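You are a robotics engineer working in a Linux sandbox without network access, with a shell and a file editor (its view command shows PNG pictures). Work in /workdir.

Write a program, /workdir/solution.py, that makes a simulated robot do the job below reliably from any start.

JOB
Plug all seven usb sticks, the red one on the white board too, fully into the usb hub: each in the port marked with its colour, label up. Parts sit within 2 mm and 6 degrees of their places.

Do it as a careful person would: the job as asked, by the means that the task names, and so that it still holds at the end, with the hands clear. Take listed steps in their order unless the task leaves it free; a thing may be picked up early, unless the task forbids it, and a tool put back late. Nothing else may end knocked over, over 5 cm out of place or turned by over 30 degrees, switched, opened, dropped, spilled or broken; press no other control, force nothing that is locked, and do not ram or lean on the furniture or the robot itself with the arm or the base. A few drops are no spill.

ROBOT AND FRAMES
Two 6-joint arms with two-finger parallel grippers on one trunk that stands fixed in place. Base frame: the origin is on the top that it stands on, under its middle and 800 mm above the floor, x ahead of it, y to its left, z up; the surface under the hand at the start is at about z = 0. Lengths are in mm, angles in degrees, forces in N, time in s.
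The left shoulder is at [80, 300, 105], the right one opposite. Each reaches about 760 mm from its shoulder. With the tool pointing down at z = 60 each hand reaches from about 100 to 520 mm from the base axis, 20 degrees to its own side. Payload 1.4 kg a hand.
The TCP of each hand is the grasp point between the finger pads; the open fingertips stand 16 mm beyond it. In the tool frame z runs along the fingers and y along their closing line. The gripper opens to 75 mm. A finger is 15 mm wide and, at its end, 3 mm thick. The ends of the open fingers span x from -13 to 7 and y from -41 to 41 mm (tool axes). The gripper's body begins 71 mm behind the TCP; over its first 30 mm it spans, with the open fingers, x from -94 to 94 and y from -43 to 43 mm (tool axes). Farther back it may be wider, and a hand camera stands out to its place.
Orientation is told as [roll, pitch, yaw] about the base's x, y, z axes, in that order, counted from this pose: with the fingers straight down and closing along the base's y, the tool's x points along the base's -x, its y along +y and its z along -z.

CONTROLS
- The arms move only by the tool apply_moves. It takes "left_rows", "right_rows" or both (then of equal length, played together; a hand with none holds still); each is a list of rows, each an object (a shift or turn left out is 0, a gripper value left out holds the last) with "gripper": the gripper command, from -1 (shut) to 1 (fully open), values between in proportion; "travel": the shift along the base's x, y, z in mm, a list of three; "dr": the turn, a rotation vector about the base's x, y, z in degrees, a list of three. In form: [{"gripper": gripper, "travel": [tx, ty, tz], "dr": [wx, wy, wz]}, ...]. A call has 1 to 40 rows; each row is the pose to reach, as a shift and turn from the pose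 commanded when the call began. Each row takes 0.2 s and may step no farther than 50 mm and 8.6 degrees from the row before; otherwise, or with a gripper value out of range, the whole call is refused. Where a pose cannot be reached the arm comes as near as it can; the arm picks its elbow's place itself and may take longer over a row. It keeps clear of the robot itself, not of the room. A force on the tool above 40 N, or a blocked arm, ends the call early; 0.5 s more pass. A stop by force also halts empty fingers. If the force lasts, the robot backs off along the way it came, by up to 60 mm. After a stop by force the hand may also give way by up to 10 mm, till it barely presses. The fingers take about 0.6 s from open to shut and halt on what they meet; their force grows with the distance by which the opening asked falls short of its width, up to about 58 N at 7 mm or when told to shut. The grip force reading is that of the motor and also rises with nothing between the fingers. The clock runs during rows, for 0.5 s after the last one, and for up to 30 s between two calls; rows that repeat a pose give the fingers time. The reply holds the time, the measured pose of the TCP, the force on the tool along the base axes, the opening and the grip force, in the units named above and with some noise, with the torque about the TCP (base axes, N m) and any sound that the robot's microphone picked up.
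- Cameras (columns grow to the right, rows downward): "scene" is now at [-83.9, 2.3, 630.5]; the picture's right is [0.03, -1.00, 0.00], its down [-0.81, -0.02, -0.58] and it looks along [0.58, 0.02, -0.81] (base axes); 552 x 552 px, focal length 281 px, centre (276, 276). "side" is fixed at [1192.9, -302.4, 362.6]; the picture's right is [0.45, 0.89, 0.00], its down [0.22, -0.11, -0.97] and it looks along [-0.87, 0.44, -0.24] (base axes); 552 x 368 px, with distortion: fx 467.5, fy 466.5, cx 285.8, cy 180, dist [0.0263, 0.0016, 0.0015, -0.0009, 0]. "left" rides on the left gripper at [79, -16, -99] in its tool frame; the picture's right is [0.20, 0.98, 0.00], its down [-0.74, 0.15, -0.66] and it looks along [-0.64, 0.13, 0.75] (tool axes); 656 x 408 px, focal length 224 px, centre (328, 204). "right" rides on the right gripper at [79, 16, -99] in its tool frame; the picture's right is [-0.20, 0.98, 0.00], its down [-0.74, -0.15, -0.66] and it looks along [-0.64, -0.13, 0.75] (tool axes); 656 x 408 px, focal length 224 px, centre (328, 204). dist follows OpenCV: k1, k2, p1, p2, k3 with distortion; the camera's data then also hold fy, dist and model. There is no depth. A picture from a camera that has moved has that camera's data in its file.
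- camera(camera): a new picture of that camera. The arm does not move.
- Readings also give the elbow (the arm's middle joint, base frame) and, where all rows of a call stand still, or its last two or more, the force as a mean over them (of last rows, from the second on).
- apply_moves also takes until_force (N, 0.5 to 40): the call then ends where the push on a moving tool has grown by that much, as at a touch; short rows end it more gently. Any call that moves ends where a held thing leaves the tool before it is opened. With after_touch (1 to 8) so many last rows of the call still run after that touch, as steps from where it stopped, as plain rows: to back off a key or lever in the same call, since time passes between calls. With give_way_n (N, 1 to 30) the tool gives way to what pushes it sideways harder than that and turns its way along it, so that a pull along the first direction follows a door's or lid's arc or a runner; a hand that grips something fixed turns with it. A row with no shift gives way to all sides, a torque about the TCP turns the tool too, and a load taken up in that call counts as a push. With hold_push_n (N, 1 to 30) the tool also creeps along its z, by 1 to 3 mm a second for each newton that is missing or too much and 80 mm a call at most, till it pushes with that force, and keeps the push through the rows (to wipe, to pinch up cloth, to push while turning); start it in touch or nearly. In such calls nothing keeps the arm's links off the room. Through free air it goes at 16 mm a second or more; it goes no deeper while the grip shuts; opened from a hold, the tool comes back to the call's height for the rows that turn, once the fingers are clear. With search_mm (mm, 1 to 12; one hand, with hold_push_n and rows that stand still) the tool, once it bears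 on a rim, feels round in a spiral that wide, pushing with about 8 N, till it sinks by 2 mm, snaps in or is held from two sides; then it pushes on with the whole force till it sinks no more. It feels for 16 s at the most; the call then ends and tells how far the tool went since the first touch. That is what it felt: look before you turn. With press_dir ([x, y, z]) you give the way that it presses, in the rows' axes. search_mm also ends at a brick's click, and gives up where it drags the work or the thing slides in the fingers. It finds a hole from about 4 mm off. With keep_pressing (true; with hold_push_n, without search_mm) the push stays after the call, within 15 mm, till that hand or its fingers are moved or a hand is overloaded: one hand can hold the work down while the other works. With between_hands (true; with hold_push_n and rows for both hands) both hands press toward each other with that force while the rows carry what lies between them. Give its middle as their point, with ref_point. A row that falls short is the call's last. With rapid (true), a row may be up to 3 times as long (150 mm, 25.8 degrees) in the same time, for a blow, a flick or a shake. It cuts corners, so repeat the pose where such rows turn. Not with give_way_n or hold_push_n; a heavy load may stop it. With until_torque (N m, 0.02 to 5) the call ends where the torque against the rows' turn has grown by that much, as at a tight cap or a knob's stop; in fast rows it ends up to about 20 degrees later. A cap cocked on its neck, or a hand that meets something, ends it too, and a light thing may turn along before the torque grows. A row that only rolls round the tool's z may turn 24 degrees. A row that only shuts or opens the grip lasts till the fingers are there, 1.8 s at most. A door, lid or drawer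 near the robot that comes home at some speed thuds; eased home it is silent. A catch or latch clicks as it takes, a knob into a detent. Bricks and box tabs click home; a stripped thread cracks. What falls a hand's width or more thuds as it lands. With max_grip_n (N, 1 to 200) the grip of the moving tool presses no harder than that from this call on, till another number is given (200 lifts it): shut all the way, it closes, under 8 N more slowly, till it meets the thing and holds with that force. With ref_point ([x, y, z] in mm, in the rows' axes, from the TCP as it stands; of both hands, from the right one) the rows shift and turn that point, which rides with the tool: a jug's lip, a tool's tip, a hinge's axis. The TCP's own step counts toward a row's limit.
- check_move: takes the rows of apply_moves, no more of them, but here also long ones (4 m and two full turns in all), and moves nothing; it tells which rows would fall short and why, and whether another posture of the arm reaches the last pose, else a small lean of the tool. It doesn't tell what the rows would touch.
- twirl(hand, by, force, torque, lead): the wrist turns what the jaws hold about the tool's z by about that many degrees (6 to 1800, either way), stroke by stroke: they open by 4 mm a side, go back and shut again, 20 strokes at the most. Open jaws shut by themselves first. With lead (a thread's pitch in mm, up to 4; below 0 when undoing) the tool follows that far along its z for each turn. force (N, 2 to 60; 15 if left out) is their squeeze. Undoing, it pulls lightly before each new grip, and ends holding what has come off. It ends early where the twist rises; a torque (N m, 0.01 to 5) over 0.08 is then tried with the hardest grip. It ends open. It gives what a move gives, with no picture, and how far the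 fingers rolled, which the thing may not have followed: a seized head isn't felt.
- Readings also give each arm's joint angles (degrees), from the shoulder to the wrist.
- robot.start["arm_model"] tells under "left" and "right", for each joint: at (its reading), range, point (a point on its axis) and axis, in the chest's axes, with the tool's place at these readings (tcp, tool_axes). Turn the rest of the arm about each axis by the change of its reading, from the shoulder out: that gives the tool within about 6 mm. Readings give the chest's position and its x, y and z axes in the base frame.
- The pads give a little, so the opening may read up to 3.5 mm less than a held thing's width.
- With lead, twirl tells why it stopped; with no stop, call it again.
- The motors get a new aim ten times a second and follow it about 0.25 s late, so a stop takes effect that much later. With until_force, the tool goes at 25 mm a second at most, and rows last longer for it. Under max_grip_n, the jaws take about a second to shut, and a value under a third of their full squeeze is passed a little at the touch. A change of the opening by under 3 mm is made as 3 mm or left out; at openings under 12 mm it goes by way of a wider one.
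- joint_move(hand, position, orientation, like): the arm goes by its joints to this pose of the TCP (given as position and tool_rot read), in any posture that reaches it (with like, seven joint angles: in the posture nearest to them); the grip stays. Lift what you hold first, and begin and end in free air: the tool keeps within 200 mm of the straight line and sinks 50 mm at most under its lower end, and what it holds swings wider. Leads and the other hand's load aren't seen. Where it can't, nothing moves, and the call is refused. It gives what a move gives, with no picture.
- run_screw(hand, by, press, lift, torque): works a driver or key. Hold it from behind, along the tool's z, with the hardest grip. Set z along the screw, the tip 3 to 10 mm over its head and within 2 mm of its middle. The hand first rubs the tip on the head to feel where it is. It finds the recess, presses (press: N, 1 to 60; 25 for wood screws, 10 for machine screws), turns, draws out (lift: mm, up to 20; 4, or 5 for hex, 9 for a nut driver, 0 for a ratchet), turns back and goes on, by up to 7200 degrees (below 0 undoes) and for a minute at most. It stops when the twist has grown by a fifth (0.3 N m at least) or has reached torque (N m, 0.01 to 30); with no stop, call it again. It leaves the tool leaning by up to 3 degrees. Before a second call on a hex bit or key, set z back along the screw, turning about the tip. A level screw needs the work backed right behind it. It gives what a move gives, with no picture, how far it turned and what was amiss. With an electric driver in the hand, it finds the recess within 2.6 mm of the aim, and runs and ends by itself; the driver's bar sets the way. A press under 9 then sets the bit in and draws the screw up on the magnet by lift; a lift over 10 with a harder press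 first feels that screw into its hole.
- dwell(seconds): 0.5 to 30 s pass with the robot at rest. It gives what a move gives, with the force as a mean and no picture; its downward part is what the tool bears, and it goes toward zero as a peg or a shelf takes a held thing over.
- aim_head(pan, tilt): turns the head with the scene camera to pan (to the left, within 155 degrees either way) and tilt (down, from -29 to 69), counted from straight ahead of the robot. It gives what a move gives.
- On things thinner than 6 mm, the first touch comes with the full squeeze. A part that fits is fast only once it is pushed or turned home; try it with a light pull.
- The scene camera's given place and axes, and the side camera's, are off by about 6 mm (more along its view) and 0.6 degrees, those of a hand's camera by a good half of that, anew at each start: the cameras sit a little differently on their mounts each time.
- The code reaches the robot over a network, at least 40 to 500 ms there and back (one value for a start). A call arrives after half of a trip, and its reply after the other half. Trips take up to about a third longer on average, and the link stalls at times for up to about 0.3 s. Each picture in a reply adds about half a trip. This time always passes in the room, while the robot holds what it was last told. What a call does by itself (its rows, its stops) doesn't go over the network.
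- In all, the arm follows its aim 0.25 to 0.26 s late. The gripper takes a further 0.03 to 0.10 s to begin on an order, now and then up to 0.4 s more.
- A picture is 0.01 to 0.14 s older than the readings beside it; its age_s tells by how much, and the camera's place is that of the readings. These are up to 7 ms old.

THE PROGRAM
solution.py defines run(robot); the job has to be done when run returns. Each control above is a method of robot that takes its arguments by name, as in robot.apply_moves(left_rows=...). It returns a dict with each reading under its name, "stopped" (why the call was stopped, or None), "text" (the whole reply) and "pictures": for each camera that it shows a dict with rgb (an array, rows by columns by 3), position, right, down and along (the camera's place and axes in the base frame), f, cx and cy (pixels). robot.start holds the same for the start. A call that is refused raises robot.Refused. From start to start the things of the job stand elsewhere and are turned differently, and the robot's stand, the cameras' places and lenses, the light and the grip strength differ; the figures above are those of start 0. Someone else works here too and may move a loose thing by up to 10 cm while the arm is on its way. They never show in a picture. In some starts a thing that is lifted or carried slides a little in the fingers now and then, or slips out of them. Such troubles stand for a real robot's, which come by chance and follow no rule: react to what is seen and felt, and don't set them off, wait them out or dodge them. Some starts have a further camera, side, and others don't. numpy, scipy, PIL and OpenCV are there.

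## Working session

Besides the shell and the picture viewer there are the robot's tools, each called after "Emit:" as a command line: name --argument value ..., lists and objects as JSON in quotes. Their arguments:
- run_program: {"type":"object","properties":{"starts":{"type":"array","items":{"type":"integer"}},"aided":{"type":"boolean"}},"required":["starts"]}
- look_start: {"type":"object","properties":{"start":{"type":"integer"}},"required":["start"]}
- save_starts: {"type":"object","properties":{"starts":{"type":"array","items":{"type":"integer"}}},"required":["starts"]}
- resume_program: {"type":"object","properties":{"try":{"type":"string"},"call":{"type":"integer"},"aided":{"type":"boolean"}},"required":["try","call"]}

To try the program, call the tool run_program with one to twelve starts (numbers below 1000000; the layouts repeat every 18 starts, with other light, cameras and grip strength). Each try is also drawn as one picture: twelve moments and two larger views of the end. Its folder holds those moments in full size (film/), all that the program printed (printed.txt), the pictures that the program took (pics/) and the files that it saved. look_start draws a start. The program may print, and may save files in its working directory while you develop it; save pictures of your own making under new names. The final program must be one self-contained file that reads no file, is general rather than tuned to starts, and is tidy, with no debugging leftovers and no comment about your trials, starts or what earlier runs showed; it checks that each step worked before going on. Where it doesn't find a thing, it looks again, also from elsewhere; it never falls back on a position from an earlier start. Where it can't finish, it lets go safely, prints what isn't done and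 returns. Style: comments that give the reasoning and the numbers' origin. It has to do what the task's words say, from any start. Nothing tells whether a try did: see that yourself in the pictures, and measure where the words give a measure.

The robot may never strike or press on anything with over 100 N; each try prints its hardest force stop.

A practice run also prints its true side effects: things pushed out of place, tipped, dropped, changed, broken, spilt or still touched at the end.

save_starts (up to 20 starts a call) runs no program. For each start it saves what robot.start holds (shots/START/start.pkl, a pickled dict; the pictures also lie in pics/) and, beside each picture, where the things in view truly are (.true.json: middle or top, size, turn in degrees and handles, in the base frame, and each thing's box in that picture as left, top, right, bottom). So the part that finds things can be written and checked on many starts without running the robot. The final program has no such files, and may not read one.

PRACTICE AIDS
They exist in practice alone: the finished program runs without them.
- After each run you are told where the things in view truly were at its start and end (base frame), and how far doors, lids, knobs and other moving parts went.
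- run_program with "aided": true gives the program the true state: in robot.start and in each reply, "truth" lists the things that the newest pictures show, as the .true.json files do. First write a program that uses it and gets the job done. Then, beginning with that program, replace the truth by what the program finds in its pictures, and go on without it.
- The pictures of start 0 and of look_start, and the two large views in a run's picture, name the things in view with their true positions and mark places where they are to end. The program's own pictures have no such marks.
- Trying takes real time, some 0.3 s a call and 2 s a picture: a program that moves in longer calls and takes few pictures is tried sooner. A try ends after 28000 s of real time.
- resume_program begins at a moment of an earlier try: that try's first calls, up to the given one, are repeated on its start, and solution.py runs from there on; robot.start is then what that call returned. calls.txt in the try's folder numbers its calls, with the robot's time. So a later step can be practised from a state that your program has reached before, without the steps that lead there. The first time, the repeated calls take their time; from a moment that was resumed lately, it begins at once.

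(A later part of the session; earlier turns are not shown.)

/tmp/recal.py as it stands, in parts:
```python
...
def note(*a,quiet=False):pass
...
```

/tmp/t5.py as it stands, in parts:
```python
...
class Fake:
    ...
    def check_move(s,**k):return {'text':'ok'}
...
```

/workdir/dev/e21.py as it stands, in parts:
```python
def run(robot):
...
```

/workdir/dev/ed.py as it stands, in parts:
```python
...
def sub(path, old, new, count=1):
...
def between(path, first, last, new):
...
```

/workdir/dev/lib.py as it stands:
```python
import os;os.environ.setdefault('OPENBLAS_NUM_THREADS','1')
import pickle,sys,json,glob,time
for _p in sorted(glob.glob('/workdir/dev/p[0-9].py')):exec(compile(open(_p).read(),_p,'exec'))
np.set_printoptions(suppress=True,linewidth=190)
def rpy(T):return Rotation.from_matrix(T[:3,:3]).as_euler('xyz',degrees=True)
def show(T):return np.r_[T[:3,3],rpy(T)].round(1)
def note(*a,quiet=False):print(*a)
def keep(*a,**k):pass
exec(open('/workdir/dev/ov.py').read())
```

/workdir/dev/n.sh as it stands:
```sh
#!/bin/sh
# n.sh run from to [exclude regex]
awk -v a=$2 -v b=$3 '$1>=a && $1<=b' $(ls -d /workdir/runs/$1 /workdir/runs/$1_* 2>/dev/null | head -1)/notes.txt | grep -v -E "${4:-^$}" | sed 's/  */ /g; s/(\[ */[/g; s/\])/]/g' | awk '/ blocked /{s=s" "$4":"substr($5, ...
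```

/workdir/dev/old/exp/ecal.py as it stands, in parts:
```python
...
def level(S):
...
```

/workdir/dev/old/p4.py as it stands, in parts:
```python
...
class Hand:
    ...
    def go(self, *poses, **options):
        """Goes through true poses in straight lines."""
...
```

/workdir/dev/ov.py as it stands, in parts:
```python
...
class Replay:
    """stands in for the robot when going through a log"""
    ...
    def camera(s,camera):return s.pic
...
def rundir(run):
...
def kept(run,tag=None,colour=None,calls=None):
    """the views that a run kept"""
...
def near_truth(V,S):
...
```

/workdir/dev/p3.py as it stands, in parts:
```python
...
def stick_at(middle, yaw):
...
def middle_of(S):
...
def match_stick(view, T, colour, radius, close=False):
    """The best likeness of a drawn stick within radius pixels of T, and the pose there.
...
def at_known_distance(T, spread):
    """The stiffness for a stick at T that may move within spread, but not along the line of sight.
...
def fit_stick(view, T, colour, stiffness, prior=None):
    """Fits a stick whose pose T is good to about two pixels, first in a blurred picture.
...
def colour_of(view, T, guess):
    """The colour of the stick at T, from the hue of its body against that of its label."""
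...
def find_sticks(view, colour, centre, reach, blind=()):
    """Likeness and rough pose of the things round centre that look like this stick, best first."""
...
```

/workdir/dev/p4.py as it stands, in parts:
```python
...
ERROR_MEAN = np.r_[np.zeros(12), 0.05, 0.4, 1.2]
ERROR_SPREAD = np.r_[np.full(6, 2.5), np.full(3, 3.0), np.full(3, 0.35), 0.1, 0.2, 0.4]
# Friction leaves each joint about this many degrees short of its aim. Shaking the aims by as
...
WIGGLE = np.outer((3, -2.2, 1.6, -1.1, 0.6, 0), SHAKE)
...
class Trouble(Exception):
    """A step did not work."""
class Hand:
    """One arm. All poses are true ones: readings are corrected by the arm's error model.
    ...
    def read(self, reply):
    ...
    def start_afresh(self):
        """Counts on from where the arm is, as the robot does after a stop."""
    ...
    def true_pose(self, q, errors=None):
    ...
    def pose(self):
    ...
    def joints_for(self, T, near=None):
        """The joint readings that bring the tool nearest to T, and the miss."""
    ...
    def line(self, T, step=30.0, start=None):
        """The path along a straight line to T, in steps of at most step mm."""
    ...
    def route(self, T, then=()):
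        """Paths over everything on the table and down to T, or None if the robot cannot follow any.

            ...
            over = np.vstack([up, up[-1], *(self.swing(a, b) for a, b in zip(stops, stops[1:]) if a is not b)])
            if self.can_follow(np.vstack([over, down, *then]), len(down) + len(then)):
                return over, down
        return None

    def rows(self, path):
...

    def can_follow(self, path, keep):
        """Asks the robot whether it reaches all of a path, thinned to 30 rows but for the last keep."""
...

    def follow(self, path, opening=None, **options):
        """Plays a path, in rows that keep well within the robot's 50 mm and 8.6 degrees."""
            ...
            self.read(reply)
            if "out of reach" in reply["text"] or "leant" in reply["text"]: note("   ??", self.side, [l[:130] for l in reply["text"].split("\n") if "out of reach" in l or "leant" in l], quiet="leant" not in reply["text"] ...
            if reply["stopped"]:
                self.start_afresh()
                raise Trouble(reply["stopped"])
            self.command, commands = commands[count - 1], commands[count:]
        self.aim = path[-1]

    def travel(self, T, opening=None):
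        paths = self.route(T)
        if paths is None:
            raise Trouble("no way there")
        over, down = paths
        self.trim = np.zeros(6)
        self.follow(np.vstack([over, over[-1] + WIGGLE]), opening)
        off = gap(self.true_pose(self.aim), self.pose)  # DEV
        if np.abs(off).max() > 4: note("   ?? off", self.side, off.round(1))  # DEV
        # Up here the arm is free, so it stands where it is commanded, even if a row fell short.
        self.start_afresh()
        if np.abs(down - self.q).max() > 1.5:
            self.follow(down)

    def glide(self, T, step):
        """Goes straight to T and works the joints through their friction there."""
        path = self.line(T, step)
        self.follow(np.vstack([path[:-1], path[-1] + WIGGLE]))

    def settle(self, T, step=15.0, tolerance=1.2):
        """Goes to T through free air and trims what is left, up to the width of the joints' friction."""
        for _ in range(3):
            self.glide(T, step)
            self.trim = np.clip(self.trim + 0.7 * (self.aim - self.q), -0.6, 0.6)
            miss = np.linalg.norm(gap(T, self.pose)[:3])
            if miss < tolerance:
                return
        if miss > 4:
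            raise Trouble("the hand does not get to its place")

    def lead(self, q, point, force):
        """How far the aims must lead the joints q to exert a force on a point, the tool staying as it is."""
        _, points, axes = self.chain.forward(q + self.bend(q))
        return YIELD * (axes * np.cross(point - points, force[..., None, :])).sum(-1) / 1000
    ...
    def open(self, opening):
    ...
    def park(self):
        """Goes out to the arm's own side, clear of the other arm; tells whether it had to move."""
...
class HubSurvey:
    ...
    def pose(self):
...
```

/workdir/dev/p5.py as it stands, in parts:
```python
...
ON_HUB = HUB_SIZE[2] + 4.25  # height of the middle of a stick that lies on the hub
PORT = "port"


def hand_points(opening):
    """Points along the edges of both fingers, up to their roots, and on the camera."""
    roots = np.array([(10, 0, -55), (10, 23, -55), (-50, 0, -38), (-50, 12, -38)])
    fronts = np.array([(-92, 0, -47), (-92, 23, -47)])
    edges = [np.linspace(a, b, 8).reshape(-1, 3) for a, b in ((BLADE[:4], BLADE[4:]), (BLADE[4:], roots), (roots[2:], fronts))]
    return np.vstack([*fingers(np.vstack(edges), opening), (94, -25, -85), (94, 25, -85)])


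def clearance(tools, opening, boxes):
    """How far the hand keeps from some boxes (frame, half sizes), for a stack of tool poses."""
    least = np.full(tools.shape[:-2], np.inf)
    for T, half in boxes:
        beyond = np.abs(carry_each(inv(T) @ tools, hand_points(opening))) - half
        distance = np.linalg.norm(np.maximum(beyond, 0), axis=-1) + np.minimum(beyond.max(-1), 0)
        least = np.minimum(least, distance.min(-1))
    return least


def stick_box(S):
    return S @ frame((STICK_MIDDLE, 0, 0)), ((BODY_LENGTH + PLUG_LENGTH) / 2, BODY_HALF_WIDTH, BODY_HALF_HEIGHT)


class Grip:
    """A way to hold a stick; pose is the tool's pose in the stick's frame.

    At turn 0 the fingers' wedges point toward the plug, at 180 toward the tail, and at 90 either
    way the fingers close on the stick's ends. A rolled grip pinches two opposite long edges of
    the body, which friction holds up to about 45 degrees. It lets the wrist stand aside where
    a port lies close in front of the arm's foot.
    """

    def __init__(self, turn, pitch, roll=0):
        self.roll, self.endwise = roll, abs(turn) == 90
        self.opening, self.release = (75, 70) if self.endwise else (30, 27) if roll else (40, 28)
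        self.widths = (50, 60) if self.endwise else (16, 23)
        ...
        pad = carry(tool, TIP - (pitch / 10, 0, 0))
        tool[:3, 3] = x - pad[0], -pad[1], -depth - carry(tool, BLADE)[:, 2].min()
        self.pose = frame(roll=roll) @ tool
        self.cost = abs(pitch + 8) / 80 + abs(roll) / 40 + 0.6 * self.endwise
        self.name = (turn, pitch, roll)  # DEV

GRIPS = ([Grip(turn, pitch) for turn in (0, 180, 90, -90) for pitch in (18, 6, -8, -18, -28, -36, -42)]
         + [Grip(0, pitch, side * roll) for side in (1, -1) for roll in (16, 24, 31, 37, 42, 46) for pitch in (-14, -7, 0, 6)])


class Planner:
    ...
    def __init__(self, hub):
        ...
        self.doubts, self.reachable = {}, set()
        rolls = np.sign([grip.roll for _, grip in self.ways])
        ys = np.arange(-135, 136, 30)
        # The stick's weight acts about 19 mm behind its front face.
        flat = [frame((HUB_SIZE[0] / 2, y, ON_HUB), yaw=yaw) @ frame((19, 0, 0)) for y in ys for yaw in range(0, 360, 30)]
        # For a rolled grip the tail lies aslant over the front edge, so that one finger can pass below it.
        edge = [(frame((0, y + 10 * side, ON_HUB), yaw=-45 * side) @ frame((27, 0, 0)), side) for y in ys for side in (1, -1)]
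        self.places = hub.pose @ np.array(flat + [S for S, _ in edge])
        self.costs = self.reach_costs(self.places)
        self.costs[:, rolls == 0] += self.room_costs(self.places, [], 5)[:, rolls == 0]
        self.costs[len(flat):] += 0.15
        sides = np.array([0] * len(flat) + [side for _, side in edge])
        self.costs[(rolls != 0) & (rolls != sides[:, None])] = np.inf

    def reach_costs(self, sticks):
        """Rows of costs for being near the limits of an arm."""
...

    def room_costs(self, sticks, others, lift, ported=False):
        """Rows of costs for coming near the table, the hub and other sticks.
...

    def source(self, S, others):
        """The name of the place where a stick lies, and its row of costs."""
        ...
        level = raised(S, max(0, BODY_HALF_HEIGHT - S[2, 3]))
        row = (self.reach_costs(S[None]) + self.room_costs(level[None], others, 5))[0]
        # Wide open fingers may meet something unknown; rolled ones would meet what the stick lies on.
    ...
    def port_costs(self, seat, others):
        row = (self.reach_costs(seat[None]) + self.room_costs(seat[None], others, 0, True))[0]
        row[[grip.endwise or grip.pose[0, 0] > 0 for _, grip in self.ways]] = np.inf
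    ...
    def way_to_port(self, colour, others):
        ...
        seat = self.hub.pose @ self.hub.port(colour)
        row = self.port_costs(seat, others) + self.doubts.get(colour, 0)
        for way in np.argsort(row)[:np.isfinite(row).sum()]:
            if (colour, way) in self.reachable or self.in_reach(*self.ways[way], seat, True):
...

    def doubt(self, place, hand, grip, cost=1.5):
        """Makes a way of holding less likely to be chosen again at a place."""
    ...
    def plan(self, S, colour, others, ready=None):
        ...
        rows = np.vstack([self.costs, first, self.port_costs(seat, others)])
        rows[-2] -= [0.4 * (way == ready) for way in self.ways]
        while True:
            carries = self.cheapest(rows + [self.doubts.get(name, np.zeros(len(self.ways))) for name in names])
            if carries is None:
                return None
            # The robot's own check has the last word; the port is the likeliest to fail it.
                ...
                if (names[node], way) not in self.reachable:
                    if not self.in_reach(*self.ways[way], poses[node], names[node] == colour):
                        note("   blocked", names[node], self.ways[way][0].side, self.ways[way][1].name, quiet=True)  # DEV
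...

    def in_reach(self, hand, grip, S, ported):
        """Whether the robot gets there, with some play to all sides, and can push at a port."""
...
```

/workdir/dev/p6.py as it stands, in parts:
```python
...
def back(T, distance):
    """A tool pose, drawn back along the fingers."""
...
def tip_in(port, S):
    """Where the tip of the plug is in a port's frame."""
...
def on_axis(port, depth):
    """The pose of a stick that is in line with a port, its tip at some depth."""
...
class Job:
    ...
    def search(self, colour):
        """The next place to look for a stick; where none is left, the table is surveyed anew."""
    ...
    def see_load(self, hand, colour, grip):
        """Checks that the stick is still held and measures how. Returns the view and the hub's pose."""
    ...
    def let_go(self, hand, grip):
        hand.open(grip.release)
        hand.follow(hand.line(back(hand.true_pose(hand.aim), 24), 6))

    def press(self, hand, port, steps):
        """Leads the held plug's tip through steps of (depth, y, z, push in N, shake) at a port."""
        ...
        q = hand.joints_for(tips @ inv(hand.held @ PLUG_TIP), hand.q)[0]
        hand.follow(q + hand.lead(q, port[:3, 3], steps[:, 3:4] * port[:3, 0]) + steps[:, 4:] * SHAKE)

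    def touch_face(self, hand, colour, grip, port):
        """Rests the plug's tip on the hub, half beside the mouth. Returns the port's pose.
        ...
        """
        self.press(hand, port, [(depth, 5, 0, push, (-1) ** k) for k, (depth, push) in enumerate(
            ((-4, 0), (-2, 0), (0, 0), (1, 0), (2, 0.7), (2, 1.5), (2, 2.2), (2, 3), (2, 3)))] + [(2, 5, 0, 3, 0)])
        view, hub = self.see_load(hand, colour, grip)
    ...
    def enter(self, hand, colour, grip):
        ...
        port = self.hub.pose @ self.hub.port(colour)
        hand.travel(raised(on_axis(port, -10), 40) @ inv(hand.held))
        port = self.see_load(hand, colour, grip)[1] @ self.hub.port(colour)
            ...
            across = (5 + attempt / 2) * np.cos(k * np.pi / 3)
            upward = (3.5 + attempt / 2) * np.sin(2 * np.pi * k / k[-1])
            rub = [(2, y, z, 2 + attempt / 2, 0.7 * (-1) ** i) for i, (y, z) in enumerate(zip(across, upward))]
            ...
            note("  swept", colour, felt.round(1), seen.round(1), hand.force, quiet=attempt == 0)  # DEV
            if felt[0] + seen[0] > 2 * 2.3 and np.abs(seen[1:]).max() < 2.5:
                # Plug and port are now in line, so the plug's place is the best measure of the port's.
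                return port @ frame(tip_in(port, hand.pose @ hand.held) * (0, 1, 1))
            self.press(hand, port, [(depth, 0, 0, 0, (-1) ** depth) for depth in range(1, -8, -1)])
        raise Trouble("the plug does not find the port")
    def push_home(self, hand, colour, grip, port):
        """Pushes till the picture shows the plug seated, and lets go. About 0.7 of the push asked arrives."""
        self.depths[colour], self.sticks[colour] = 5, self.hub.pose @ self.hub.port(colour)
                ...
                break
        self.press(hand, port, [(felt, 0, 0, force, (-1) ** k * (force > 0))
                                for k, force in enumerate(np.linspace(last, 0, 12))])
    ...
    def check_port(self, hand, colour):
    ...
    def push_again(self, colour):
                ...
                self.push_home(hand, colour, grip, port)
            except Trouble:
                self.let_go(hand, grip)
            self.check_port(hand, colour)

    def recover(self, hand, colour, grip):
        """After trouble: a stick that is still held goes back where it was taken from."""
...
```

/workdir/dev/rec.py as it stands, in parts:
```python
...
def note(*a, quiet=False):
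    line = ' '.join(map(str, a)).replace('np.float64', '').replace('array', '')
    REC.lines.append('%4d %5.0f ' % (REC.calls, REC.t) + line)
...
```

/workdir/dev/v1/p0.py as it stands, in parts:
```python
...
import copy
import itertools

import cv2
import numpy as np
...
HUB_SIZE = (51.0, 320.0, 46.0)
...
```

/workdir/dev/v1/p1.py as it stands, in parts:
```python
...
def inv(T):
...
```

View /tmp/m.png

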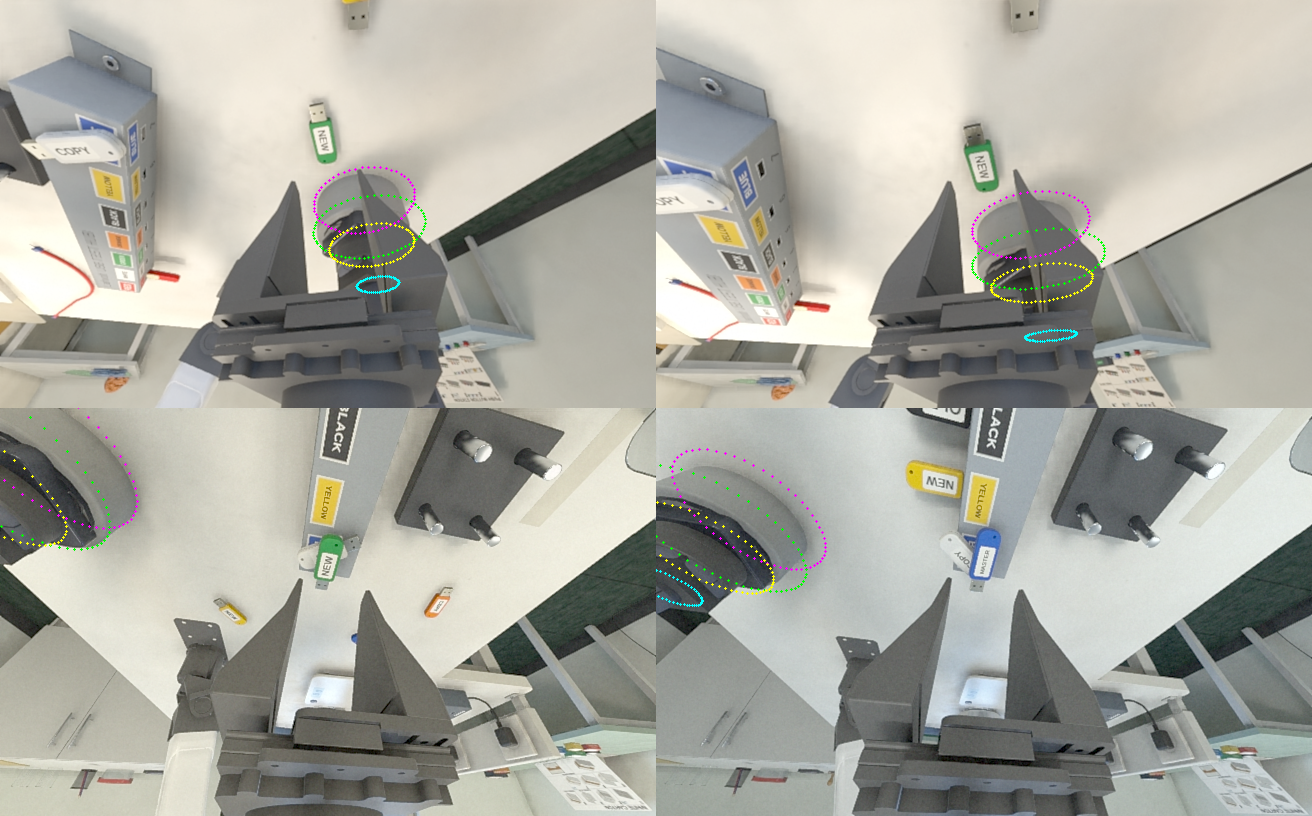

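```bash
cd /workdir; echo touch; grep -h " touch " runs/018*/notes.txt runs/019*/notes.txt | sed 's/  */ /g; s/\[ /[/g' | awk '{printf "%s %s; ", $4,$5}'; echo; echo pushed; grep -h " pushed " runs/018*/notes.txt runs/019*/notes.txt | awk '{printf "%s/%s/%s; ", $5,$6,$7}'; echo; grep -h " in " runs/018*/notes.txt runs/019*/notes.txt | awk '{printf "%s ", $5}'; echo; grep -n "slipped\|left the tool" runs/019*/notes.txt; dev/n.sh 019_start11 290 345 'plan|hub' | head -30
```

```text
touch
white [1.1; red [0.3; green [0.1; orange [0.9; black [0.9; blue [2.8; red [0.7; green [2.2; orange [1.; black [1.4; yellow [1.3; yellow [-0.; blue [5.2; blue [-0.5; blue [-0.2; blue [-0.1; white [1.8; green [0.7; orange [0.4; black [0.2; black [-0.1; yellow [1.3; blue [2.2; red [-0.8; white [1.; green [0.7; orange [0.5; black [0.2; yellow [1.7; blue [1.2; red [0.6; green [7.9; orange [0.6; black [0.6; yellow [0.7; yellow [0.3; yellow [-0.2; yellow [-0.1; yellow [0.3; blue [1.8; blue [0.2; 
pushed
23/16.1/12.6; 23/15.9/12.6; 23/10.3/12.2; 23/18.4/0; 28/20.0/0; 23/15.7/13.3; 23/16.7/13.1; 23/15.3/11.4; 23/10.4/11.4; 23/15.7/12.8; 23/18.3/13.4; 23/15.8/12.6; 23/10.7/7.1; 28/12.4/8.0; 23/20.5/14.2; 23/9.7/8.3; 28/15.7/12.7; 23/15.0/13.1; 23/15.1/13.3; 23/16.7/13.4; 23/16.3/13.0; 23/16.0/0; 28/16.4/0; 23/15.4/12.4; 23/17.8/14.1; 23/17.8/13.7; 23/17.5/13.8; 23/16.4/13.2; 23/15.6/0; 28/16.9/0; 23/15.5/0; 28/16.2/0; 23/15.9/12.1; 23/17.1/12.5; 23/19.1/13.9; 23/16.1/13.4; 23/16.5/14.7; 23/14.9/0; 28/15.6/0; 
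11.9 12.2 stopped 11.6 12.5 12.4 12.5 12.0 stopped 11.7 12.3 12.5 12.2 6.9 7.0 11.8 12.0 12.4 12.3 12.2 right 12.2 12.2 12.1 11.9 12.7 12.6 11.9 12.9 12.7 12.0 12.4 12.5 12.2 12.4 12.0 
runs/019_start11/notes.txt:200: 320  1104 !! yellow right (180, -8, 0) 33 stopped in row 21 (right hand): the held thing left the tool; the commanded pose is now the measured one
 290 1012 load black [0.79, 0.58, 0.5] False ((0.46), [-0. , -0.2, -0.2, 0.2, 0.7, -0.6])
 290 1012 touch black [ 0.2 6.7 -0.8] [-0. 6.3 -1.7 -0. 2.7 -0.8] grip [-0.5 -0.4 -0.5 0.2 3.7 -1. ] [-2.1 0.9 -0.3]
 292 1021 load black [0.72, 0.55, 0.59] False ((0.57), [-0.1, -0. , -0.2, -0.4, 0.3, 0. ])
 292 1021 swept black [ 0. 1.5 -1.5] [-0.1 1.8 -1.8] [-1.4 0.7 -0.1]
 296 1030 load black [0.71, 0.58, 0.55] False ((0.58), [-0.1, -0.1, -0.1, 0.2, 0.3, -0.2])
 296 1030 touch black [-0.1 5. -0.3] [-0. 4.8 -0.6 0.1 0.6 -0.1] grip [-0.6 -0.6 -1. 0. 4.5 -1.4] [-3.8 -0.1 -0.2]
 299 1044 load black [0.65, 0.57, 0.53] False ((0.28), [0.5, 0.5, 1.6, 0.4, -3.4, 1.1])
 299 1044 swept black [ 3.1 -0.9 -2.6] [ 4. 0. -0.1] [-1.9 -1.3 -0.3]
 301 1049 depth black 0.49 9 ((0.28), [13.4, -0.3, -0.5, 0.9, 2.6, -0.4])
 301 1049 pushed black 23 16.7 13.4 [-15.7 1.8 -1.2]
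 305 1057 depth black 0.83 9 ((0.29), [12.2, 0. , -0.2, 0. , 1.4, 0.3])
 305 1057 black in 12.2 right
 BLOCKED  yellow:l(0,-8,0) yellow:r(0,-8,0) yellow:l(0,-18,0)
 309 1076 spot yellow 0.89 [-2. -1. 0.] 9 ((-0.26), (0.34), 'yellow')
 309 1076 yellow right (180, -8, 0) to 33
 312 1083 inspect yellow 0.86 ((0.35), [0.1, 0.3, 0.1, 0.5, -0.4, -0.1])
 313 1087 ground 5 -0.4 z 0.6 [-0.6 -0.8 2.8]
 318 1096 grasp [ 0.5 -0. -0.5 0.1 0.2 0. ] 18.5 [-1. 0.1 -0.6]
 320 1104 !! yellow right (180, -8, 0) 33 stopped in row 21 (right hand): the held thing left the tool; the commanded pose is now the measured one
 326 1126 spot yellow 0.87 [ 16. -26. 0.] 6 ((1.19), (0.25), 'yellow')
 328 1134 spot yellow 0.88 [-1. -3. 1.] 3 ((0.47), (0.26), 'yellow')
 328 1134 yellow left (0, 6, 0) to yellow
 331 1141 inspect yellow 0.87 ((0.31), [-1.1, -0.3, -0.7, -0.1, -0.6, -0.1])
 332 1144 ground 5 -1.0 z 3.1 [-3.4 5.1 1.6]
 337 1153 grasp [ 0.8 -1.5 -0.1 0.1 0.1 -0.1] 18.5 [ 0.5 -0.4 1. ]
 342 1167 load yellow [0.61, 0.4, 0.37] True ((0.45), [-1. , 0.5, -0.5, 0.1, -0.6, 0.3])
```

```bash
cd /workdir; cat > /tmp/a.py <<'E'
exec(open('/workdir/dev/lib.py').read())
for run in('018','019_start1','019_start4','019_start5','019_start11'):
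    for V in kept(run,('spot',)):
        if V.S[2,3]<35:continue
        S=V.S;t=near_truth(V,S)
        g=[inv(V.pose)@stick_at(middle_of(S),heading(S)+turn) for turn in(-8,0,8)]
        m=[match_stick(V,T,V.colour,14,True) for T in g];score,T=max(m,key=lambda m:m[0])
        fit=fit_stick(V,T,V.colour,at_known_distance(T,(5,5,5,.7,.7,4)))
        # empty place for comparison
        S2=frame((0,70 if middle_of(S)[1]<100 else -70,0))@S
        m2=max(match_stick(V,inv(V.pose)@stick_at(middle_of(S2),heading(S)+turn),V.colour,14,True)[0] for turn in(-8,0,8))
        print(run[4:],V.call,V.colour,round(score,2),'empty',round(m2,2),fit and(round(fit[1],2),round(fit[2],2),colour_of(V,fit[0],V.colour),(middle_of(V.pose@fit[0])-t['centre']).round(),round(wrap(heading(V.pose@fit[0])-t['yaw']-180))))
E
python3 /tmp/a.py | sed 's/np.float64//g;s/array//g'
```

```text
 110 red 0.71 empty 0.2 ((-0.0), (0.49), 'red', ([ 4., -2.,  1.]), -1)
 157 green 0.89 empty 0.09 ((2.0), (0.34), 'green', ([ 5., -2.,  1.]), -1)
start1 83 red 0.78 empty 0.16 ((-0.0), (0.55), 'red', ([-5., -0., -0.]), 0)
start1 128 white 0.74 empty 0.1 ((1.18), (0.47), 'white', ([-5., -3.,  2.]), 0)
start1 321 blue 0.7 empty 0.17 ((5.15), (0.62), 'blue', ([11., -1.,  1.]), -50)
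start4 85 red 0.73 empty 0.06 ((-0.0), (0.57), 'red', ([ 5., -3., -0.]), -1)
start4 238 yellow 0.71 empty 0.14 ((1.02), (0.39), 'yellow', ([ 4., -2.,  0.]), -1)
start5 84 red 0.78 empty 0.15 ((-0.0), (0.48), 'red', ([ 9.,  9., -0.]), 3)
start5 107 red 0.78 empty 0.15 ((-0.0), (0.48), 'red', ([10.,  9.,  0.]), 3)
start5 130 red 0.79 empty 0.15 ((-0.0), (0.49), 'red', ([10.,  8., -0.]), 3)
start5 152 red 0.79 empty 0.16 ((-0.0), (0.47), 'red', ([10.,  9.,  0.]), 3)
start5 169 red 0.8 empty 0.05 ((-0.0), (0.5), 'red', ([10.,  7.,  1.]), 4)
start5 235 white 0.59 empty 0.37 ((1.3), (0.4), 'white', ([10.,  9., -0.]), 3)
start5 355 green 0.86 empty 0.18 ((5.83), (0.33), 'green', ([12., -2.,  5.]), -120)
start11 197 green 0.81 empty 0.06 ((1.48), (0.29), 'green', ([ 3., -5.,  1.]), 0)
start11 275 black 0.88 empty 0.1 ((2.31), (0.28), 'black', ([ 2., -2.,  1.]), 0)
```

```bash
cd /workdir; mkdir -p dev/v2; cp dev/p[0-9].py dev/v2/; cat > /tmp/a.py <<'E'
exec(open('/workdir/dev/lib.py').read())
hub=[(frame((HUB_SIZE[0] / 2, 0, 0)), (HUB_SIZE[0] / 2, HUB_SIZE[1] / 2, HUB_SIZE[2]))]
def G(p,r,a=0):
    g=Grip(0,p,r);g.pose=frame((a,0,0))@g.pose;return g
for yaw,x in((45,27),(58,27),(58,29),(52,27)):
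    S=frame((0,0,ON_HUB),yaw=-yaw)@frame((x,0,0));print('yaw',yaw,x)
    for a in(0,8):
        print('  ahead',a,'  '.join('r%d: '%r+' '.join('%.1f'%clearance((S@G(p,r,a).pose)[None],30,hub)[0] for p in(-21,-14,-7,0,6)) for r in(16,24,31,42)))
print('port')
for a in (0,4,8,11):
  for r in(16,24,31):
    print(a,r,'  '.join('p%d: '%p+' '.join('%.1f'%clearance((frame((d-13.5,138,23))@G(p,r,a).pose)[None],27,hub)[0] for d in(7.5,13.5)) for p in(-28,-21,-14,-7)))
E
python3 /tmp/a.py
```

```text
yaw 45 27
  ahead 0 r16: 4.2 4.2 4.2 4.2 4.2  r24: 5.2 5.2 5.2 5.2 5.2  r31: 5.9 6.3 6.3 6.3 4.7  r42: 4.2 6.4 6.6 3.9 1.7
  ahead 8 r16: 2.2 2.3 3.2 4.2 3.8  r24: 1.3 1.3 3.0 2.7 2.3  r31: 0.2 1.4 2.7 0.9 -0.1  r42: -1.5 0.7 1.0 -0.8 -2.0
yaw 58 27
  ahead 0 r16: 4.2 4.2 4.2 4.2 4.2  r24: 5.2 5.2 5.2 5.2 5.2  r31: 6.3 6.3 6.3 6.3 6.3  r42: 5.7 7.1 7.5 7.1 6.6
  ahead 8 r16: 4.2 4.2 4.2 4.2 4.2  r24: 5.1 5.2 5.2 5.2 5.2  r31: 3.8 4.6 6.2 5.4 4.6  r42: 1.5 2.8 3.3 2.9 2.4
yaw 58 29
  ahead 0 r16: 4.2 4.2 4.2 4.2 4.2  r24: 5.2 5.2 5.2 5.2 5.2  r31: 6.3 6.3 6.3 6.3 6.3  r42: 4.7 6.0 6.4 6.1 5.5
  ahead 8 r16: 4.2 4.2 4.2 4.2 4.2  r24: 4.0 4.3 5.2 5.2 4.9  r31: 2.7 3.5 5.1 4.4 3.6  r42: 0.4 1.8 2.2 1.8 1.4
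yaw 52 27
  ahead 0 r16: 4.2 4.2 4.2 4.2 4.2  r24: 5.2 5.2 5.2 5.2 5.2  r31: 6.3 6.3 6.3 6.3 6.3  r42: 5.0 6.8 7.5 6.3 4.3
  ahead 8 r16: 4.2 4.2 4.2 4.2 4.2  r24: 3.4 3.6 5.0 4.9 3.9  r31: 2.1 3.2 4.8 3.3 2.5  r42: 0.1 1.9 2.5 1.4 0.0
port
0 16 p-28: 21.0 15.4  p-21: 16.5 10.8  p-14: 11.4 6.5  p-7: 8.1 3.5
0 24 p-28: 19.7 14.0  p-21: 14.5 8.9  p-14: 9.6 4.4  p-7: 6.3 2.3
0 31 p-28: 18.4 12.6  p-21: 12.2 7.0  p-14: 7.6 2.7  p-7: 3.6 0.2
4 16 p-28: 17.2 11.5  p-21: 12.7 7.2  p-14: 8.0 2.6  p-7: 5.3 1.0
4 24 p-28: 15.9 10.1  p-21: 10.8 5.3  p-14: 6.0 1.1  p-7: 3.1 -0.7
4 31 p-28: 14.5 8.8  p-21: 8.7 3.2  p-14: 4.5 0.4  p-7: 0.6 -2.7
8 16 p-28: 13.5 7.5  p-21: 9.0 4.0  p-14: 4.5 1.0  p-7: 1.7 -2.1
8 24 p-28: 12.1 6.2  p-21: 7.1 2.0  p-14: 3.1 -0.8  p-7: 0.3 -3.1
8 31 p-28: 10.7 5.0  p-21: 5.1 0.5  p-14: 1.3 -1.8  p-7: -0.8 -4.3
11 16 p-28: 10.5 4.7  p-21: 6.4 1.0  p-14: 1.7 -2.0  p-7: 0.9 -2.5
11 24 p-28: 9.1 3.4  p-21: 4.5 -0.8  p-14: 0.1 -3.7  p-7: -0.7 -3.8
11 31 p-28: 8.0 2.0  p-21: 2.3 -2.0  p-14: -0.6 -4.5  p-7: -2.7 -5.5
```

```bash
cd /workdir; cat > /tmp/a.py <<'E'
exec(open('/workdir/dev/lib.py').read())
import re
faces={0:258.5,1:208.5,4:208.5,5:208.5,11:158.5}
for run in('018_start0','019_start1','019_start4','019_start5','019_start11'):
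    L=pickle.load(open(rundir(run)+'/log.pkl','rb'));rb=Replay(L)
    lines=[l for l in open(rundir(run)+'/notes.txt') if ' cal ' in l and '[' in l]
    for l in lines:
        a=[np.array(x.split(),float) for x in re.findall(r'\[([^\]]*)\]',l)];side=l.split()[3]
        h=Hand(rb,side);h.errors=a[0];s=1 if side=='left' else -1
        bias=a[1][0]-faces[int(run.split('start')[1])]
        T=frame((140+bias,216*s,23))@Grip(0,-14,24*s).pose;q=h.joints_for(T)[0]
        print(run,side,a[0][:9],'hub bias %.1f'%bias,'read-true',(gap(h.chain.forward(q)[0],T)+(bias,0,0,0,0,0)).round(1))
E
python3 /tmp/a.py
```

```text
018_start0 left [ 0.3  0.  -1.4 -1.1  1.4  1.4 -0.7 -4.4  5.7] hub bias 6.6 read-true [ 0.4  7.9  0.9  1.5  2.3 -0.5]
018_start0 right [-0.7  0.6 -2.   0.1  0.3 -0.3 -1.7  0.7 -0.6] hub bias 5.8 read-true [ 2.8 -2.8 -0.9  0.   0.1  0.4]
019_start1 left [-1.5  0.  -0.4  0.3 -0.5  1.9  0.  -3.5  2.4] hub bias 0.3 read-true [ 0.6 -2.4  1.8 -0.1 -0.  -3.4]
019_start1 right [-1.  -0.1  0.   1.5 -0.4  0.2 -0.8  0.7  0.1] hub bias -2.9 read-true [-0.3 10.2  0.3  2.  -1.   1.3]
019_start4 left [-0.4  0.2 -1.7 -0.7 -1.   0.7 -1.8 -1.7  3.1] hub bias 4.8 read-true [ 5.3  6.8  1.4  1.5 -0.4 -1.4]
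019_start4 right [-0.7  0.3 -1.3 -0.5 -0.1 -1.8 -2.3 -0.7 -2.9] hub bias 5.5 read-true [ 3.3 -3.1  0.  -0.3 -0.7 -0.8]
019_start5 left [-0.9 -0.  -0.5  1.4 -1.9 -4.1 -4.1 -4.2 -2.6] hub bias -5.4 read-true [ 0.8 -8.9 -1.5 -2.3 -3.8  2.1]
019_start5 right [  3.    0.4  -2.4  -5.    0.5  -2.   -0.2  -1.7 -13.1] hub bias 3.4 read-true [ -4.1 -28.1   5.3  -5.5   1.7  -4.9]
019_start11 left [-1.4  0.4 -1.1 -0.9 -1.5  1.5 -1.   1.   1.6] hub bias 8.0 read-true [ 8.6  6.1  2.6  1.8 -0.5 -3.2]
019_start11 right [-0.5 -0.1 -0.1 -0.4  0.5 -1.5 -1.2 -1.7 -2. ] hub bias 3.5 read-true [ 1.4  1.4  1.2  0.3 -0.2 -1. ]
```

```bash
cd /workdir; cat > /tmp/ed1.py <<'E'
import sys;sys.path.insert(0,'dev')
from ed import *
sub('dev/p0.py','import itertools\n','import itertools\nimport re\n')
p='dev/p4.py'
sub(p,'np.full(3, 3.0), np.full(3, 0.35), 0.1, 0.2, 0.4]','3.5, 3.5, 7.0, np.full(3, 0.35), 0.1, 0.2, 0.4]')
sub(p,"            if self.can_follow(np.vstack([over, down, *then]), len(down) + len(then)):\n",
"""            # The robot checks few rows at a time, so the part in the air is thinned.
            thinned = over[np.linspace(0, len(over) - 1, min(len(over), 20)).astype(int)]
            if self.reaches(np.vstack([thinned, down, *then])).all():
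""")
between(p,'    def can_follow(','    def follow(','''    def reaches(self, path):
        """Asks the robot which rows of a path it reaches without meeting itself."""
        try:
            text = self.robot.check_move(**{self.side + "_rows": self.rows(path)})["text"]
        except self.robot.Refused:
            return np.zeros(len(path), bool)
        short = re.search(r"fall short: row ([\\d, ]+)", text)
        return ~np.isin(np.arange(len(path)) + 1, [int(k) for k in short[1].split(",")] if short else [])

''')
between(p,'            if "out of reach" in reply["text"] or "leant"','    def settle(','''            if "out of reach" in reply["text"] or "leant" in reply["text"]: note("   ??", self.side, [l[:130] for l in reply["text"].split("\\n") if "out of reach" in l or "leant" in l], quiet="leant" not in reply["text"])  # DEV
            if reply["stopped"]:
                self.start_afresh()
                raise Trouble(reply["stopped"])
            if "out of reach" in reply["text"]:
                self.start_afresh()
                return
            self.command, commands = commands[count - 1], commands[count:]
        self.aim = path[-1]

    def creep(self, path):
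        """Plays a path nearby without the rows that are out of reach, as such a row would end it."""
        reached = np.concatenate([self.reaches(part + self.trim) for part in np.array_split(path, len(path) // 40 + 1)])
        if not reached.all(): note("   dropped rows", np.nonzero(~reached)[0], "of", len(path), quiet=True)  # DEV
        if reached.any():
            self.follow(path[reached])

    def travel(self, T, opening=None):
        paths = self.route(T)
        if paths is None:
            raise Trouble("there is no way for the arm")
        over, down = paths
        self.trim = np.zeros(6)
        self.follow(np.vstack([over, over[-1] + WIGGLE]), opening)
        # Up here the arm is free, so it stands where it is commanded.
        self.start_afresh()
        off = gap(self.true_pose(over[-1]), self.pose)  # DEV
        if np.abs(off).max() > 4: note("   ?? off", self.side, off.round(1))  # DEV
        if np.abs(over[-1] - self.q).max() > 6:
            raise Trouble("the arm was held up on its way")
        if np.abs(down - self.q).max() > 1.5:
            self.follow(down)

    def glide(self, T, step):
        """Goes straight to T and works the joints through their friction there."""
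        path = self.line(T, step)
        self.creep(np.vstack([path[:-1], path[-1] + WIGGLE]))

''')
sub(p,'''            self.glide(T, step)
            self.trim''','''            self.glide(T, step)
            self.trim''')

p='dev/p5.py'
between(p,'def hand_points(','class Grip:','''def hand_points(opening):
    """Points along the edges of both fingers and of the gripper's body, and on the camera."""
    roots = np.array([(10, 0, -55), (10, 23, -55), (-50, 0, -38), (-50, 12, -38)])
    fronts = np.array([(-92, 0, -47), (-92, 23, -47)])
    edges = [np.linspace(a, b, 8).reshape(-1, 3) for a, b in ((BLADE[:4], BLADE[4:]), (BLADE[4:], roots), (roots[2:], fronts))]
    body = [(-94, y, z) for y in (-43, -14, 14, 43) for z in (-71, -101)]
    return np.vstack([*fingers(np.vstack(edges), opening), body, (94, -25, -85), (94, 0, -85), (94, 25, -85)])


def clearance(tools, opening, blocks):
    """How far the hand keeps from some blocks, for a stack of tool poses.

    A block is a frame, three half sizes and a radius by which its outline is widened.
    """
    def distance(beyond):
        return np.linalg.norm(np.maximum(beyond, 0), axis=-1) + np.minimum(beyond.max(-1), 0)

    least, points = np.full(tools.shape[:-2], np.inf), hand_points(opening)
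    for T, half, radius in blocks:
        beyond = np.abs(carry_each(inv(T) @ tools, points)) - half
        outline = distance(beyond[..., :2]) - radius
        least = np.minimum(least, distance(np.stack([outline, beyond[..., 2]], -1)).min(-1))
    return least


def stick_block(S):
    return S @ frame((STICK_MIDDLE, 0, 0)), ((BODY_LENGTH + PLUG_LENGTH) / 2, BODY_HALF_WIDTH, BODY_HALF_HEIGHT), 0


''')
sub(p,'''PORT = "port"
''','''# The table, and the trunk's foot, clamp and post as the hand cameras show them, with 5 mm to spare.
SURROUNDINGS = [(frame((0, 0, -100)), (2000, 2000, 100), 0),
                *((frame(), (0, 0, height), radius) for radius, height in ((65, 45), (52, 80), (30, 600)))]
''')
sub(p,'''    a port lies close in front of the arm's foot.
    """

    def __init__(self, turn, pitch, roll=0):
        self.roll, self.endwise = roll, abs(turn) == 90
''','''    a port lies close in front of the arm's foot. Where even the fingers have no room there, they
    hold the stick some mm farther ahead, and may then get it only part way in.
    """

    def __init__(self, turn, pitch, roll=0, ahead=0):
        self.roll, self.endwise = roll, abs(turn) == 90
        self.part_way = ahead > 0 and pitch > -20
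''')
sub(p,"tool[:3, 3] = x - pad[0],","tool[:3, 3] = x + ahead - pad[0],")
sub(p,"+ 0.6 * self.endwise\n        self.name = (turn, pitch, roll)  # DEV","+ 0.6 * self.endwise + ahead / 20 + 0.5 * self.part_way\n        self.name = (turn, pitch, roll) + (ahead,) * bool(ahead)  # DEV")
sub(p,"for pitch in (-14, -7, 0, 6)])","for pitch in (-14, -7, 0, 6)]\n         + [Grip(0, pitch, 24, ahead) for pitch, ahead in ((-21, 8), (-14, 8), (-14, 11))])")
between(p,'        rolls = np.sign(','    def reach_costs','''        ys = np.arange(-135, 136, 30)
        # The stick's weight acts about 19 mm behind its front face.
        flat = [frame((HUB_SIZE[0] / 2, y, ON_HUB), yaw=yaw) @ frame((19, 0, 0)) for y in ys for yaw in range(0, 360, 30)]
        # For a rolled grip the tail lies aslant over the front edge, so that one finger can pass below it.
        edge = [frame((0, y - 10 * np.sign(yaw), ON_HUB), yaw=yaw) @ frame((27, 0, 0)) for y in ys for yaw in (-55, -45, 45)]
        self.places = hub.pose @ np.array(flat + edge)
        self.costs = self.reach_costs(self.places) + self.room_costs(self.places, [])
        self.costs[len(flat):] += np.tile((0.3, 0.15, 0.15), len(ys))[:, None]

''')
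between(p,'    def room_costs','    def source','''    def room_costs(self, sticks, others, ported=False):
        """Rows of costs for coming near the table, the trunk, the hub and other sticks."""
        hub = self.hub.pose @ frame((HUB_SIZE[0] / 2, 0, 0)), (HUB_SIZE[0] / 2, HUB_SIZE[1] / 2, HUB_SIZE[2]), 0
        blocks, rooms = [*SURROUNDINGS, hub, *map(stick_block, others)], []
        for grip in GRIPS:
            if ported:
                rooms.append(clearance(sticks @ frame((-7 * grip.part_way, 0, 0)) @ grip.pose, grip.release, blocks))
            else:
                # Level fingertips are meant to touch what the stick lies on, so they count as lifted a little.
                rooms.append(clearance(raised(sticks @ grip.pose, 0 if grip.roll else 5), grip.opening, blocks))
        room = np.stack(rooms, -1)
        return np.tile(np.where(room > 0, np.maximum(0, 1 - room / 4.5) * 0.7, np.inf), 2)

''')
sub(p,"self.room_costs(level[None], others, 5)","self.room_costs(level[None], others)")
sub(p,"self.room_costs(seat[None], others, 0, True)","self.room_costs(seat[None], others, True)")
between(p,'        for way in np.argsort(row)[:np','    def doubt','''        row[[grip.part_way for _, grip in self.ways]] = np.inf
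        for way in np.argsort(row)[:np.isfinite(row).sum()]:
            if self.in_reach(*self.ways[way], seat, 8):
                return self.ways[way]
        raise Trouble("no hand gets to the port")

''')
sub(p,'''        row = self.port_costs(seat, others) + self.doubts.get(colour, 0)
''','''        row = self.port_costs(seat, others) + self.doubts.get((colour, "again"), 0)
''')
sub(p,'''        rows[-2] -= [0.4 * (way == ready) for way in self.ways]
''','''        rows[-2] -= [0.4 * (way == ready) for way in self.ways]
        for other in others:
            if other[2, 3] > 35:
                rows[:-2][np.linalg.norm(self.places[:, :3, 3] - other[:3, 3], axis=1) < 110] = np.inf
''')
sub(p,"if not self.in_reach(*self.ways[way], poses[node], names[node] == colour):","if not self.in_reach(*self.ways[way], poses[node], (names[node] == colour) * (PLUG_LENGTH + 7)):")
between(p,'    def in_reach',None,'''    def in_reach(self, hand, grip, S, stroke):
        """Whether the robot gets to S with some play to all sides; at a port, from stroke mm before it."""
        spots = [(-stroke, 0), (6 - stroke, 4), (6 - stroke, -4)] if stroke else [(-3, 0), (0, 3), (0, -3)]
        tools = S @ np.array([frame((x, y, 0)) for x, y in (*spots, (3, 0))]) @ grip.pose
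        path = hand.joints_for(tools)[0]
        if stroke:
            path = np.vstack([path, path[-1] + hand.lead(path[-1], S[:3, 3], 28 * S[:3, 0])])
        # The other arm may be what is in the way.
        return (hand.route(tools[0], path) is not None
                or hand.partner.park() and hand.route(tools[0], path) is not None)
''')

p='dev/p6.py'
sub(p,"        hand.follow(q + hand.lead(q, port[:3, 3]","        hand.creep(q + hand.lead(q, port[:3, 3]")
sub(p,'''    def touch_face(self, hand, colour, grip, port):''','''    def touch_face(self, hand, colour, grip, port, beside):''')
sub(p,"[(depth, 5, 0, push, (-1) ** k) for","[(depth, beside, 0, push, (-1) ** k) for")
sub(p,"+ [(2, 5, 0, 3, 0)])","+ [(2, beside, 0, 3, 0)])")
between(p,"        hand.travel(raised(on_axis(port, -10), 40)","            upward = ",'''        # The arm has more room on the side away from its foot.
        side = np.sign(port[1, 3] - hand.chain.foot[1])
        hand.travel(raised(on_axis(port, -7), 40) @ inv(hand.held))
        port = self.see_load(hand, colour, grip)[1] @ self.hub.port(colour)
        hand.creep(hand.line(on_axis(port, -8) @ frame((0, 3 * side, 0)) @ inv(hand.held), 10))
        for attempt in range(4):
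            hand.settle(on_axis(port, -5) @ frame((0, 5 * side, 0)) @ inv(hand.held), tolerance=1.5)
            port = self.touch_face(hand, colour, grip, port, 5 * side)
            k = np.arange(31 + 15 * attempt)
            across = side * (5 + attempt / 2) * np.cos(k * np.pi / 3)
''')
sub(p,"np.abs(seen[1:]).max() < 2.5:","np.abs(seen[1:]).max() < 4.5:")
sub(p,"for depth in range(1, -8, -1)])","for depth in range(1, -7, -1)])")
between(p,'''        """Pushes till the picture shows''','''        self.press(hand, port, [(felt''','''        """Pushes the plug in and lets go. About 0.7 of the push asked arrives."""
        self.depths[colour], self.sticks[colour] = 5, self.hub.pose @ self.hub.port(colour)
        last = 3
        for push in (12,) if grip.part_way else (23, 28):
            ramp = np.r_[np.linspace(last, push, 10), [push] * 4]
            depth = 8 if grip.part_way else PLUG_LENGTH
            try:
                self.press(hand, port, [(depth, 0, 0, force, (-1) ** k) for k, force in enumerate(ramp)])
                last = push
            except Trouble as trouble:
                note("   push", trouble, quiet=True)  # DEV
                # The robot takes an arm that lags far behind its aim for blocked, and eases off.
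                last = 0
            felt = tip_in(port, hand.pose @ hand.held)[0]
            note("  pushed", colour, push, round(felt, 1), hand.force, quiet=True)  # DEV
            # The gears' give adds some 2 mm to the depth that the motors tell.
            if felt > PLUG_LENGTH + 1:
                break
''')
sub(p,"        hand.follow(hand.line(back(hand.true_pose(hand.aim), 24), 6))","        hand.creep(hand.line(back(hand.true_pose(hand.aim), 24), 6))")
sub(p,'''            except Trouble:
                self.let_go(hand, grip)
            self.check_port(hand, colour)
''','''            except Trouble:
                self.let_go(hand, grip)
            self.planner.doubt((colour, "again"), hand, grip, 0.3)
            self.check_port(hand, colour)
''')
E
python3 /tmp/ed1.py && dev/mk.sh && dev/n.sh 019_start5 185 240 'plan' | head -40
```

```text
 185 460 load red [0.68, 0.62, 0.63] False ((0.36), [-0.1, 0.2, -0.2, -0.5, 0.6, 0.5])
 185 460 hub (0.9, [0.7, 0.7, 1.2], [0.2, -0.2, -0.1])
 185 460 touch red [ 0.6 5.2 -1. ] [-0.1 5. -0.8 -0.5 1.3 0.7] grip [-0.7 -0.3 -1.2 0.2 2.4 -0.6] [-2.5 1. 0.3]
 187 468 load red [0.67, 0.59, 0.63] False ((0.34), [-0. , 0.3, -0. , 0.1, 0.1, 1. ])
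 187 468 hub (1.1, [0.5, 0.3, 0.8], [0.3, -0.2, -0.2])
 187 468 swept red [ 3.3 -1.2 -0.9] [ 3.5 -0.3 -0.6] [-1.1 0.8 0.2]
 189 473 hub (1.2, [4.5, 2.6, 2.5], [0.7, -1.1, 0.1])
 189 473 depth red 0.69 9 ((0.35), [12.1, -0.8, -0.7, 0.5, 2. , 0.6])
 189 473 pushed red 23 15.9 12.1 [-13.7 1.3 -2.3]
 193 480 hub (1.1, [-0.6, 0.9, 0.7], [0.3, 0.1, -0.2])
 193 480 depth red 0.75 9 ((0.42), [12. , -0.9, -0.4, 1.2, 1. , -0.4])
 193 480 red in 12.0 left
 195 489 spot white 0.84 [0. 1. 0.] 0 ((1.26), (0.46), 'white')
 195 489 white left (180, -8, 0) to 7
 197 493 inspect white 0.02 None
 197 493 !! white left (180, -8, 0) 7 it is no longer under the hand
 202 500 spot white 0.76 [-35. -35. 0.] -8 ((1.38), (0.48), 'white')
 207 522 spot white 0.75 [ 5. 24. 0.] -2 ((0.72), (0.52), 'white')
 211 541 spot white 0.74 [-7. -3. -1.] 1 ((1.38), (0.48), 'white')
 216 561 spot white 0.75 [-0. -2. -1.] -2 ((0.92), (0.38), 'white')
 216 561 white right (0, -18, 0) to 1
 218 565 inspect white 0.64 ((0.45), [-0.3, -0.5, 0.1, -0.2, -1.4, 0.2])
 219 568 ground 5 -0.8 z 2.3 [-0.7 -3.4 -0.7]
 224 576 grasp [ 0.4 -1.1 -1.1 0.4 -0.2 -0. ] 18.3 [-0.1 1. 0.1]
 229 588 load white [0.62, 0.27, 0.27] False ((0.46), [0.4, -0.1, 0.7, 1.7, -0.3, -0. ])
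 229 588 hub (2.7, [-0.3, -0.1, -0.6], [0. , 0.1, 0. ])
 230 591 set [-0.1 -1.2 0.1 -0.4 0.1 0.2] [1.4 0.5 0.3]
 235 605 spot white 0.4 [-3. 0. 1.] 3 None
 235 605 spot white 0.5 [ 70. 83. -48.] -117 None
 235 605 spot white 0.49 [ 68. 59. -46.] 63 None
 235 605 spot white 0.47 [ 89. 33. -46.] -54 None
 235 605 !! lost white it is not where it seemed to be
```

```bash
cd /workdir; cat > /tmp/a.py <<'E'
exec(open('/workdir/dev/lib.py').read())
import re
n=0
for run in('018_start0','019_start1','019_start4','019_start5','019_start11'):
    l=[l for l in open(rundir(run)+'/notes.txt') if ' cal ' in l and '[' in l][-1]
    place=np.array(re.findall(r'\[([^\]]*)\]',l)[1].split(),float);H=frame((*place[:2],0),yaw=place[2])
    Vs=[V for V in kept(run,('spot',)) if np.linalg.norm(V.pose[:2,3]-place[:2])<260][:4]+kept(run,('survey',))[:11:2]
    for V in Vs:
        out=[]
        for c in COLOURS:
            for y in(-85,85):
                for score,S in find_sticks(V,c,carry(H,(25,y,ON_HUB)),90):
                    m=carry(inv(H),middle_of(S))
                    if not(-5<m[0]<56 and abs(m[1])<165) or score<.52:continue
                    t=near_truth(V,S);true=t and np.linalg.norm(t['centre']-middle_of(S))<20
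                    fit=fit_stick(V,inv(V.pose)@S,c,within((8,8,1,1,1,6)))
                    if fit and colour_of(V,fit[0],c)==c:out.append((c,'T' if true else 'F',round(score,2),round(fit[1],2),round(fit[2],2)))
        if out:print(run,V.tag,V.call,str(out).replace('np.float64',''))
E
time python3 /tmp/a.py
```

```text
018_start0 spot 64 [('white', 'F', 0.59, (0.05), (0.73))]
018_start0 spot 110 [('red', 'T', 0.77, (-0.0), (0.49))]
018_start0 spot 157 [('green', 'T', 0.79, (3.73), (0.34))]
018_start0 survey 36 [('white', 'F', 0.53, (0.04), (0.23)), ('white', 'F', 0.59, (0.0), (0.33)), ('white', 'F', 0.55, (0.0), (0.47))]
018_start0 survey 61 [('white', 'F', 0.6, (1.37), (0.54))]
019_start1 spot 83 [('red', 'T', 0.85, (-0.0), (0.56))]
019_start1 spot 128 [('white', 'F', 0.54, (0.03), (0.77)), ('white', 'F', 0.58, (0.04), (0.67)), ('white', 'F', 0.58, (0.05), (0.71))]
019_start1 survey 35 [('white', 'F', 0.58, (0.09), (0.33)), ('white', 'F', 0.55, (0.14), (0.3))]
019_start1 survey 60 [('white', 'F', 0.59, (1.18), (0.62))]
019_start4 spot 85 [('red', 'T', 0.79, (-0.0), (0.57))]
019_start4 spot 238 [('white', 'F', 0.66, (0.82), (0.72)), ('yellow', 'T', 0.8, (0.82), (0.39))]
019_start4 survey 36 [('white', 'F', 0.54, (-0.14), (0.39)), ('white', 'F', 0.52, (-0.02), (0.23))]
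019_start4 survey 61 [('white', 'F', 0.66, (1.19), (0.62))]
019_start5 spot 84 [('red', 'T', 0.84, (-0.0), (0.48))]
019_start5 spot 107 [('red', 'T', 0.83, (-0.0), (0.48))]
019_start5 spot 130 [('red', 'T', 0.82, (-0.0), (0.48))]
019_start5 spot 152 [('red', 'T', 0.81, (-0.0), (0.47))]
019_start5 survey 44 [('white', 'F', 0.55, (1.0), (0.91))]
019_start5 survey 59 [('white', 'F', 0.55, (-0.04), (0.29)), ('white', 'F', 0.65, (1.19), (0.59))]
019_start11 spot 197 [('green', 'T', 0.81, (2.54), (0.29))]
019_start11 survey 38 [('white', 'F', 0.61, (1.33), (0.63))]
019_start11 survey 58 [('white', 'F', 0.6, (1.17), (0.66))]
real	2m30.439s
user	2m29.812s
sys	0m0.516s
```

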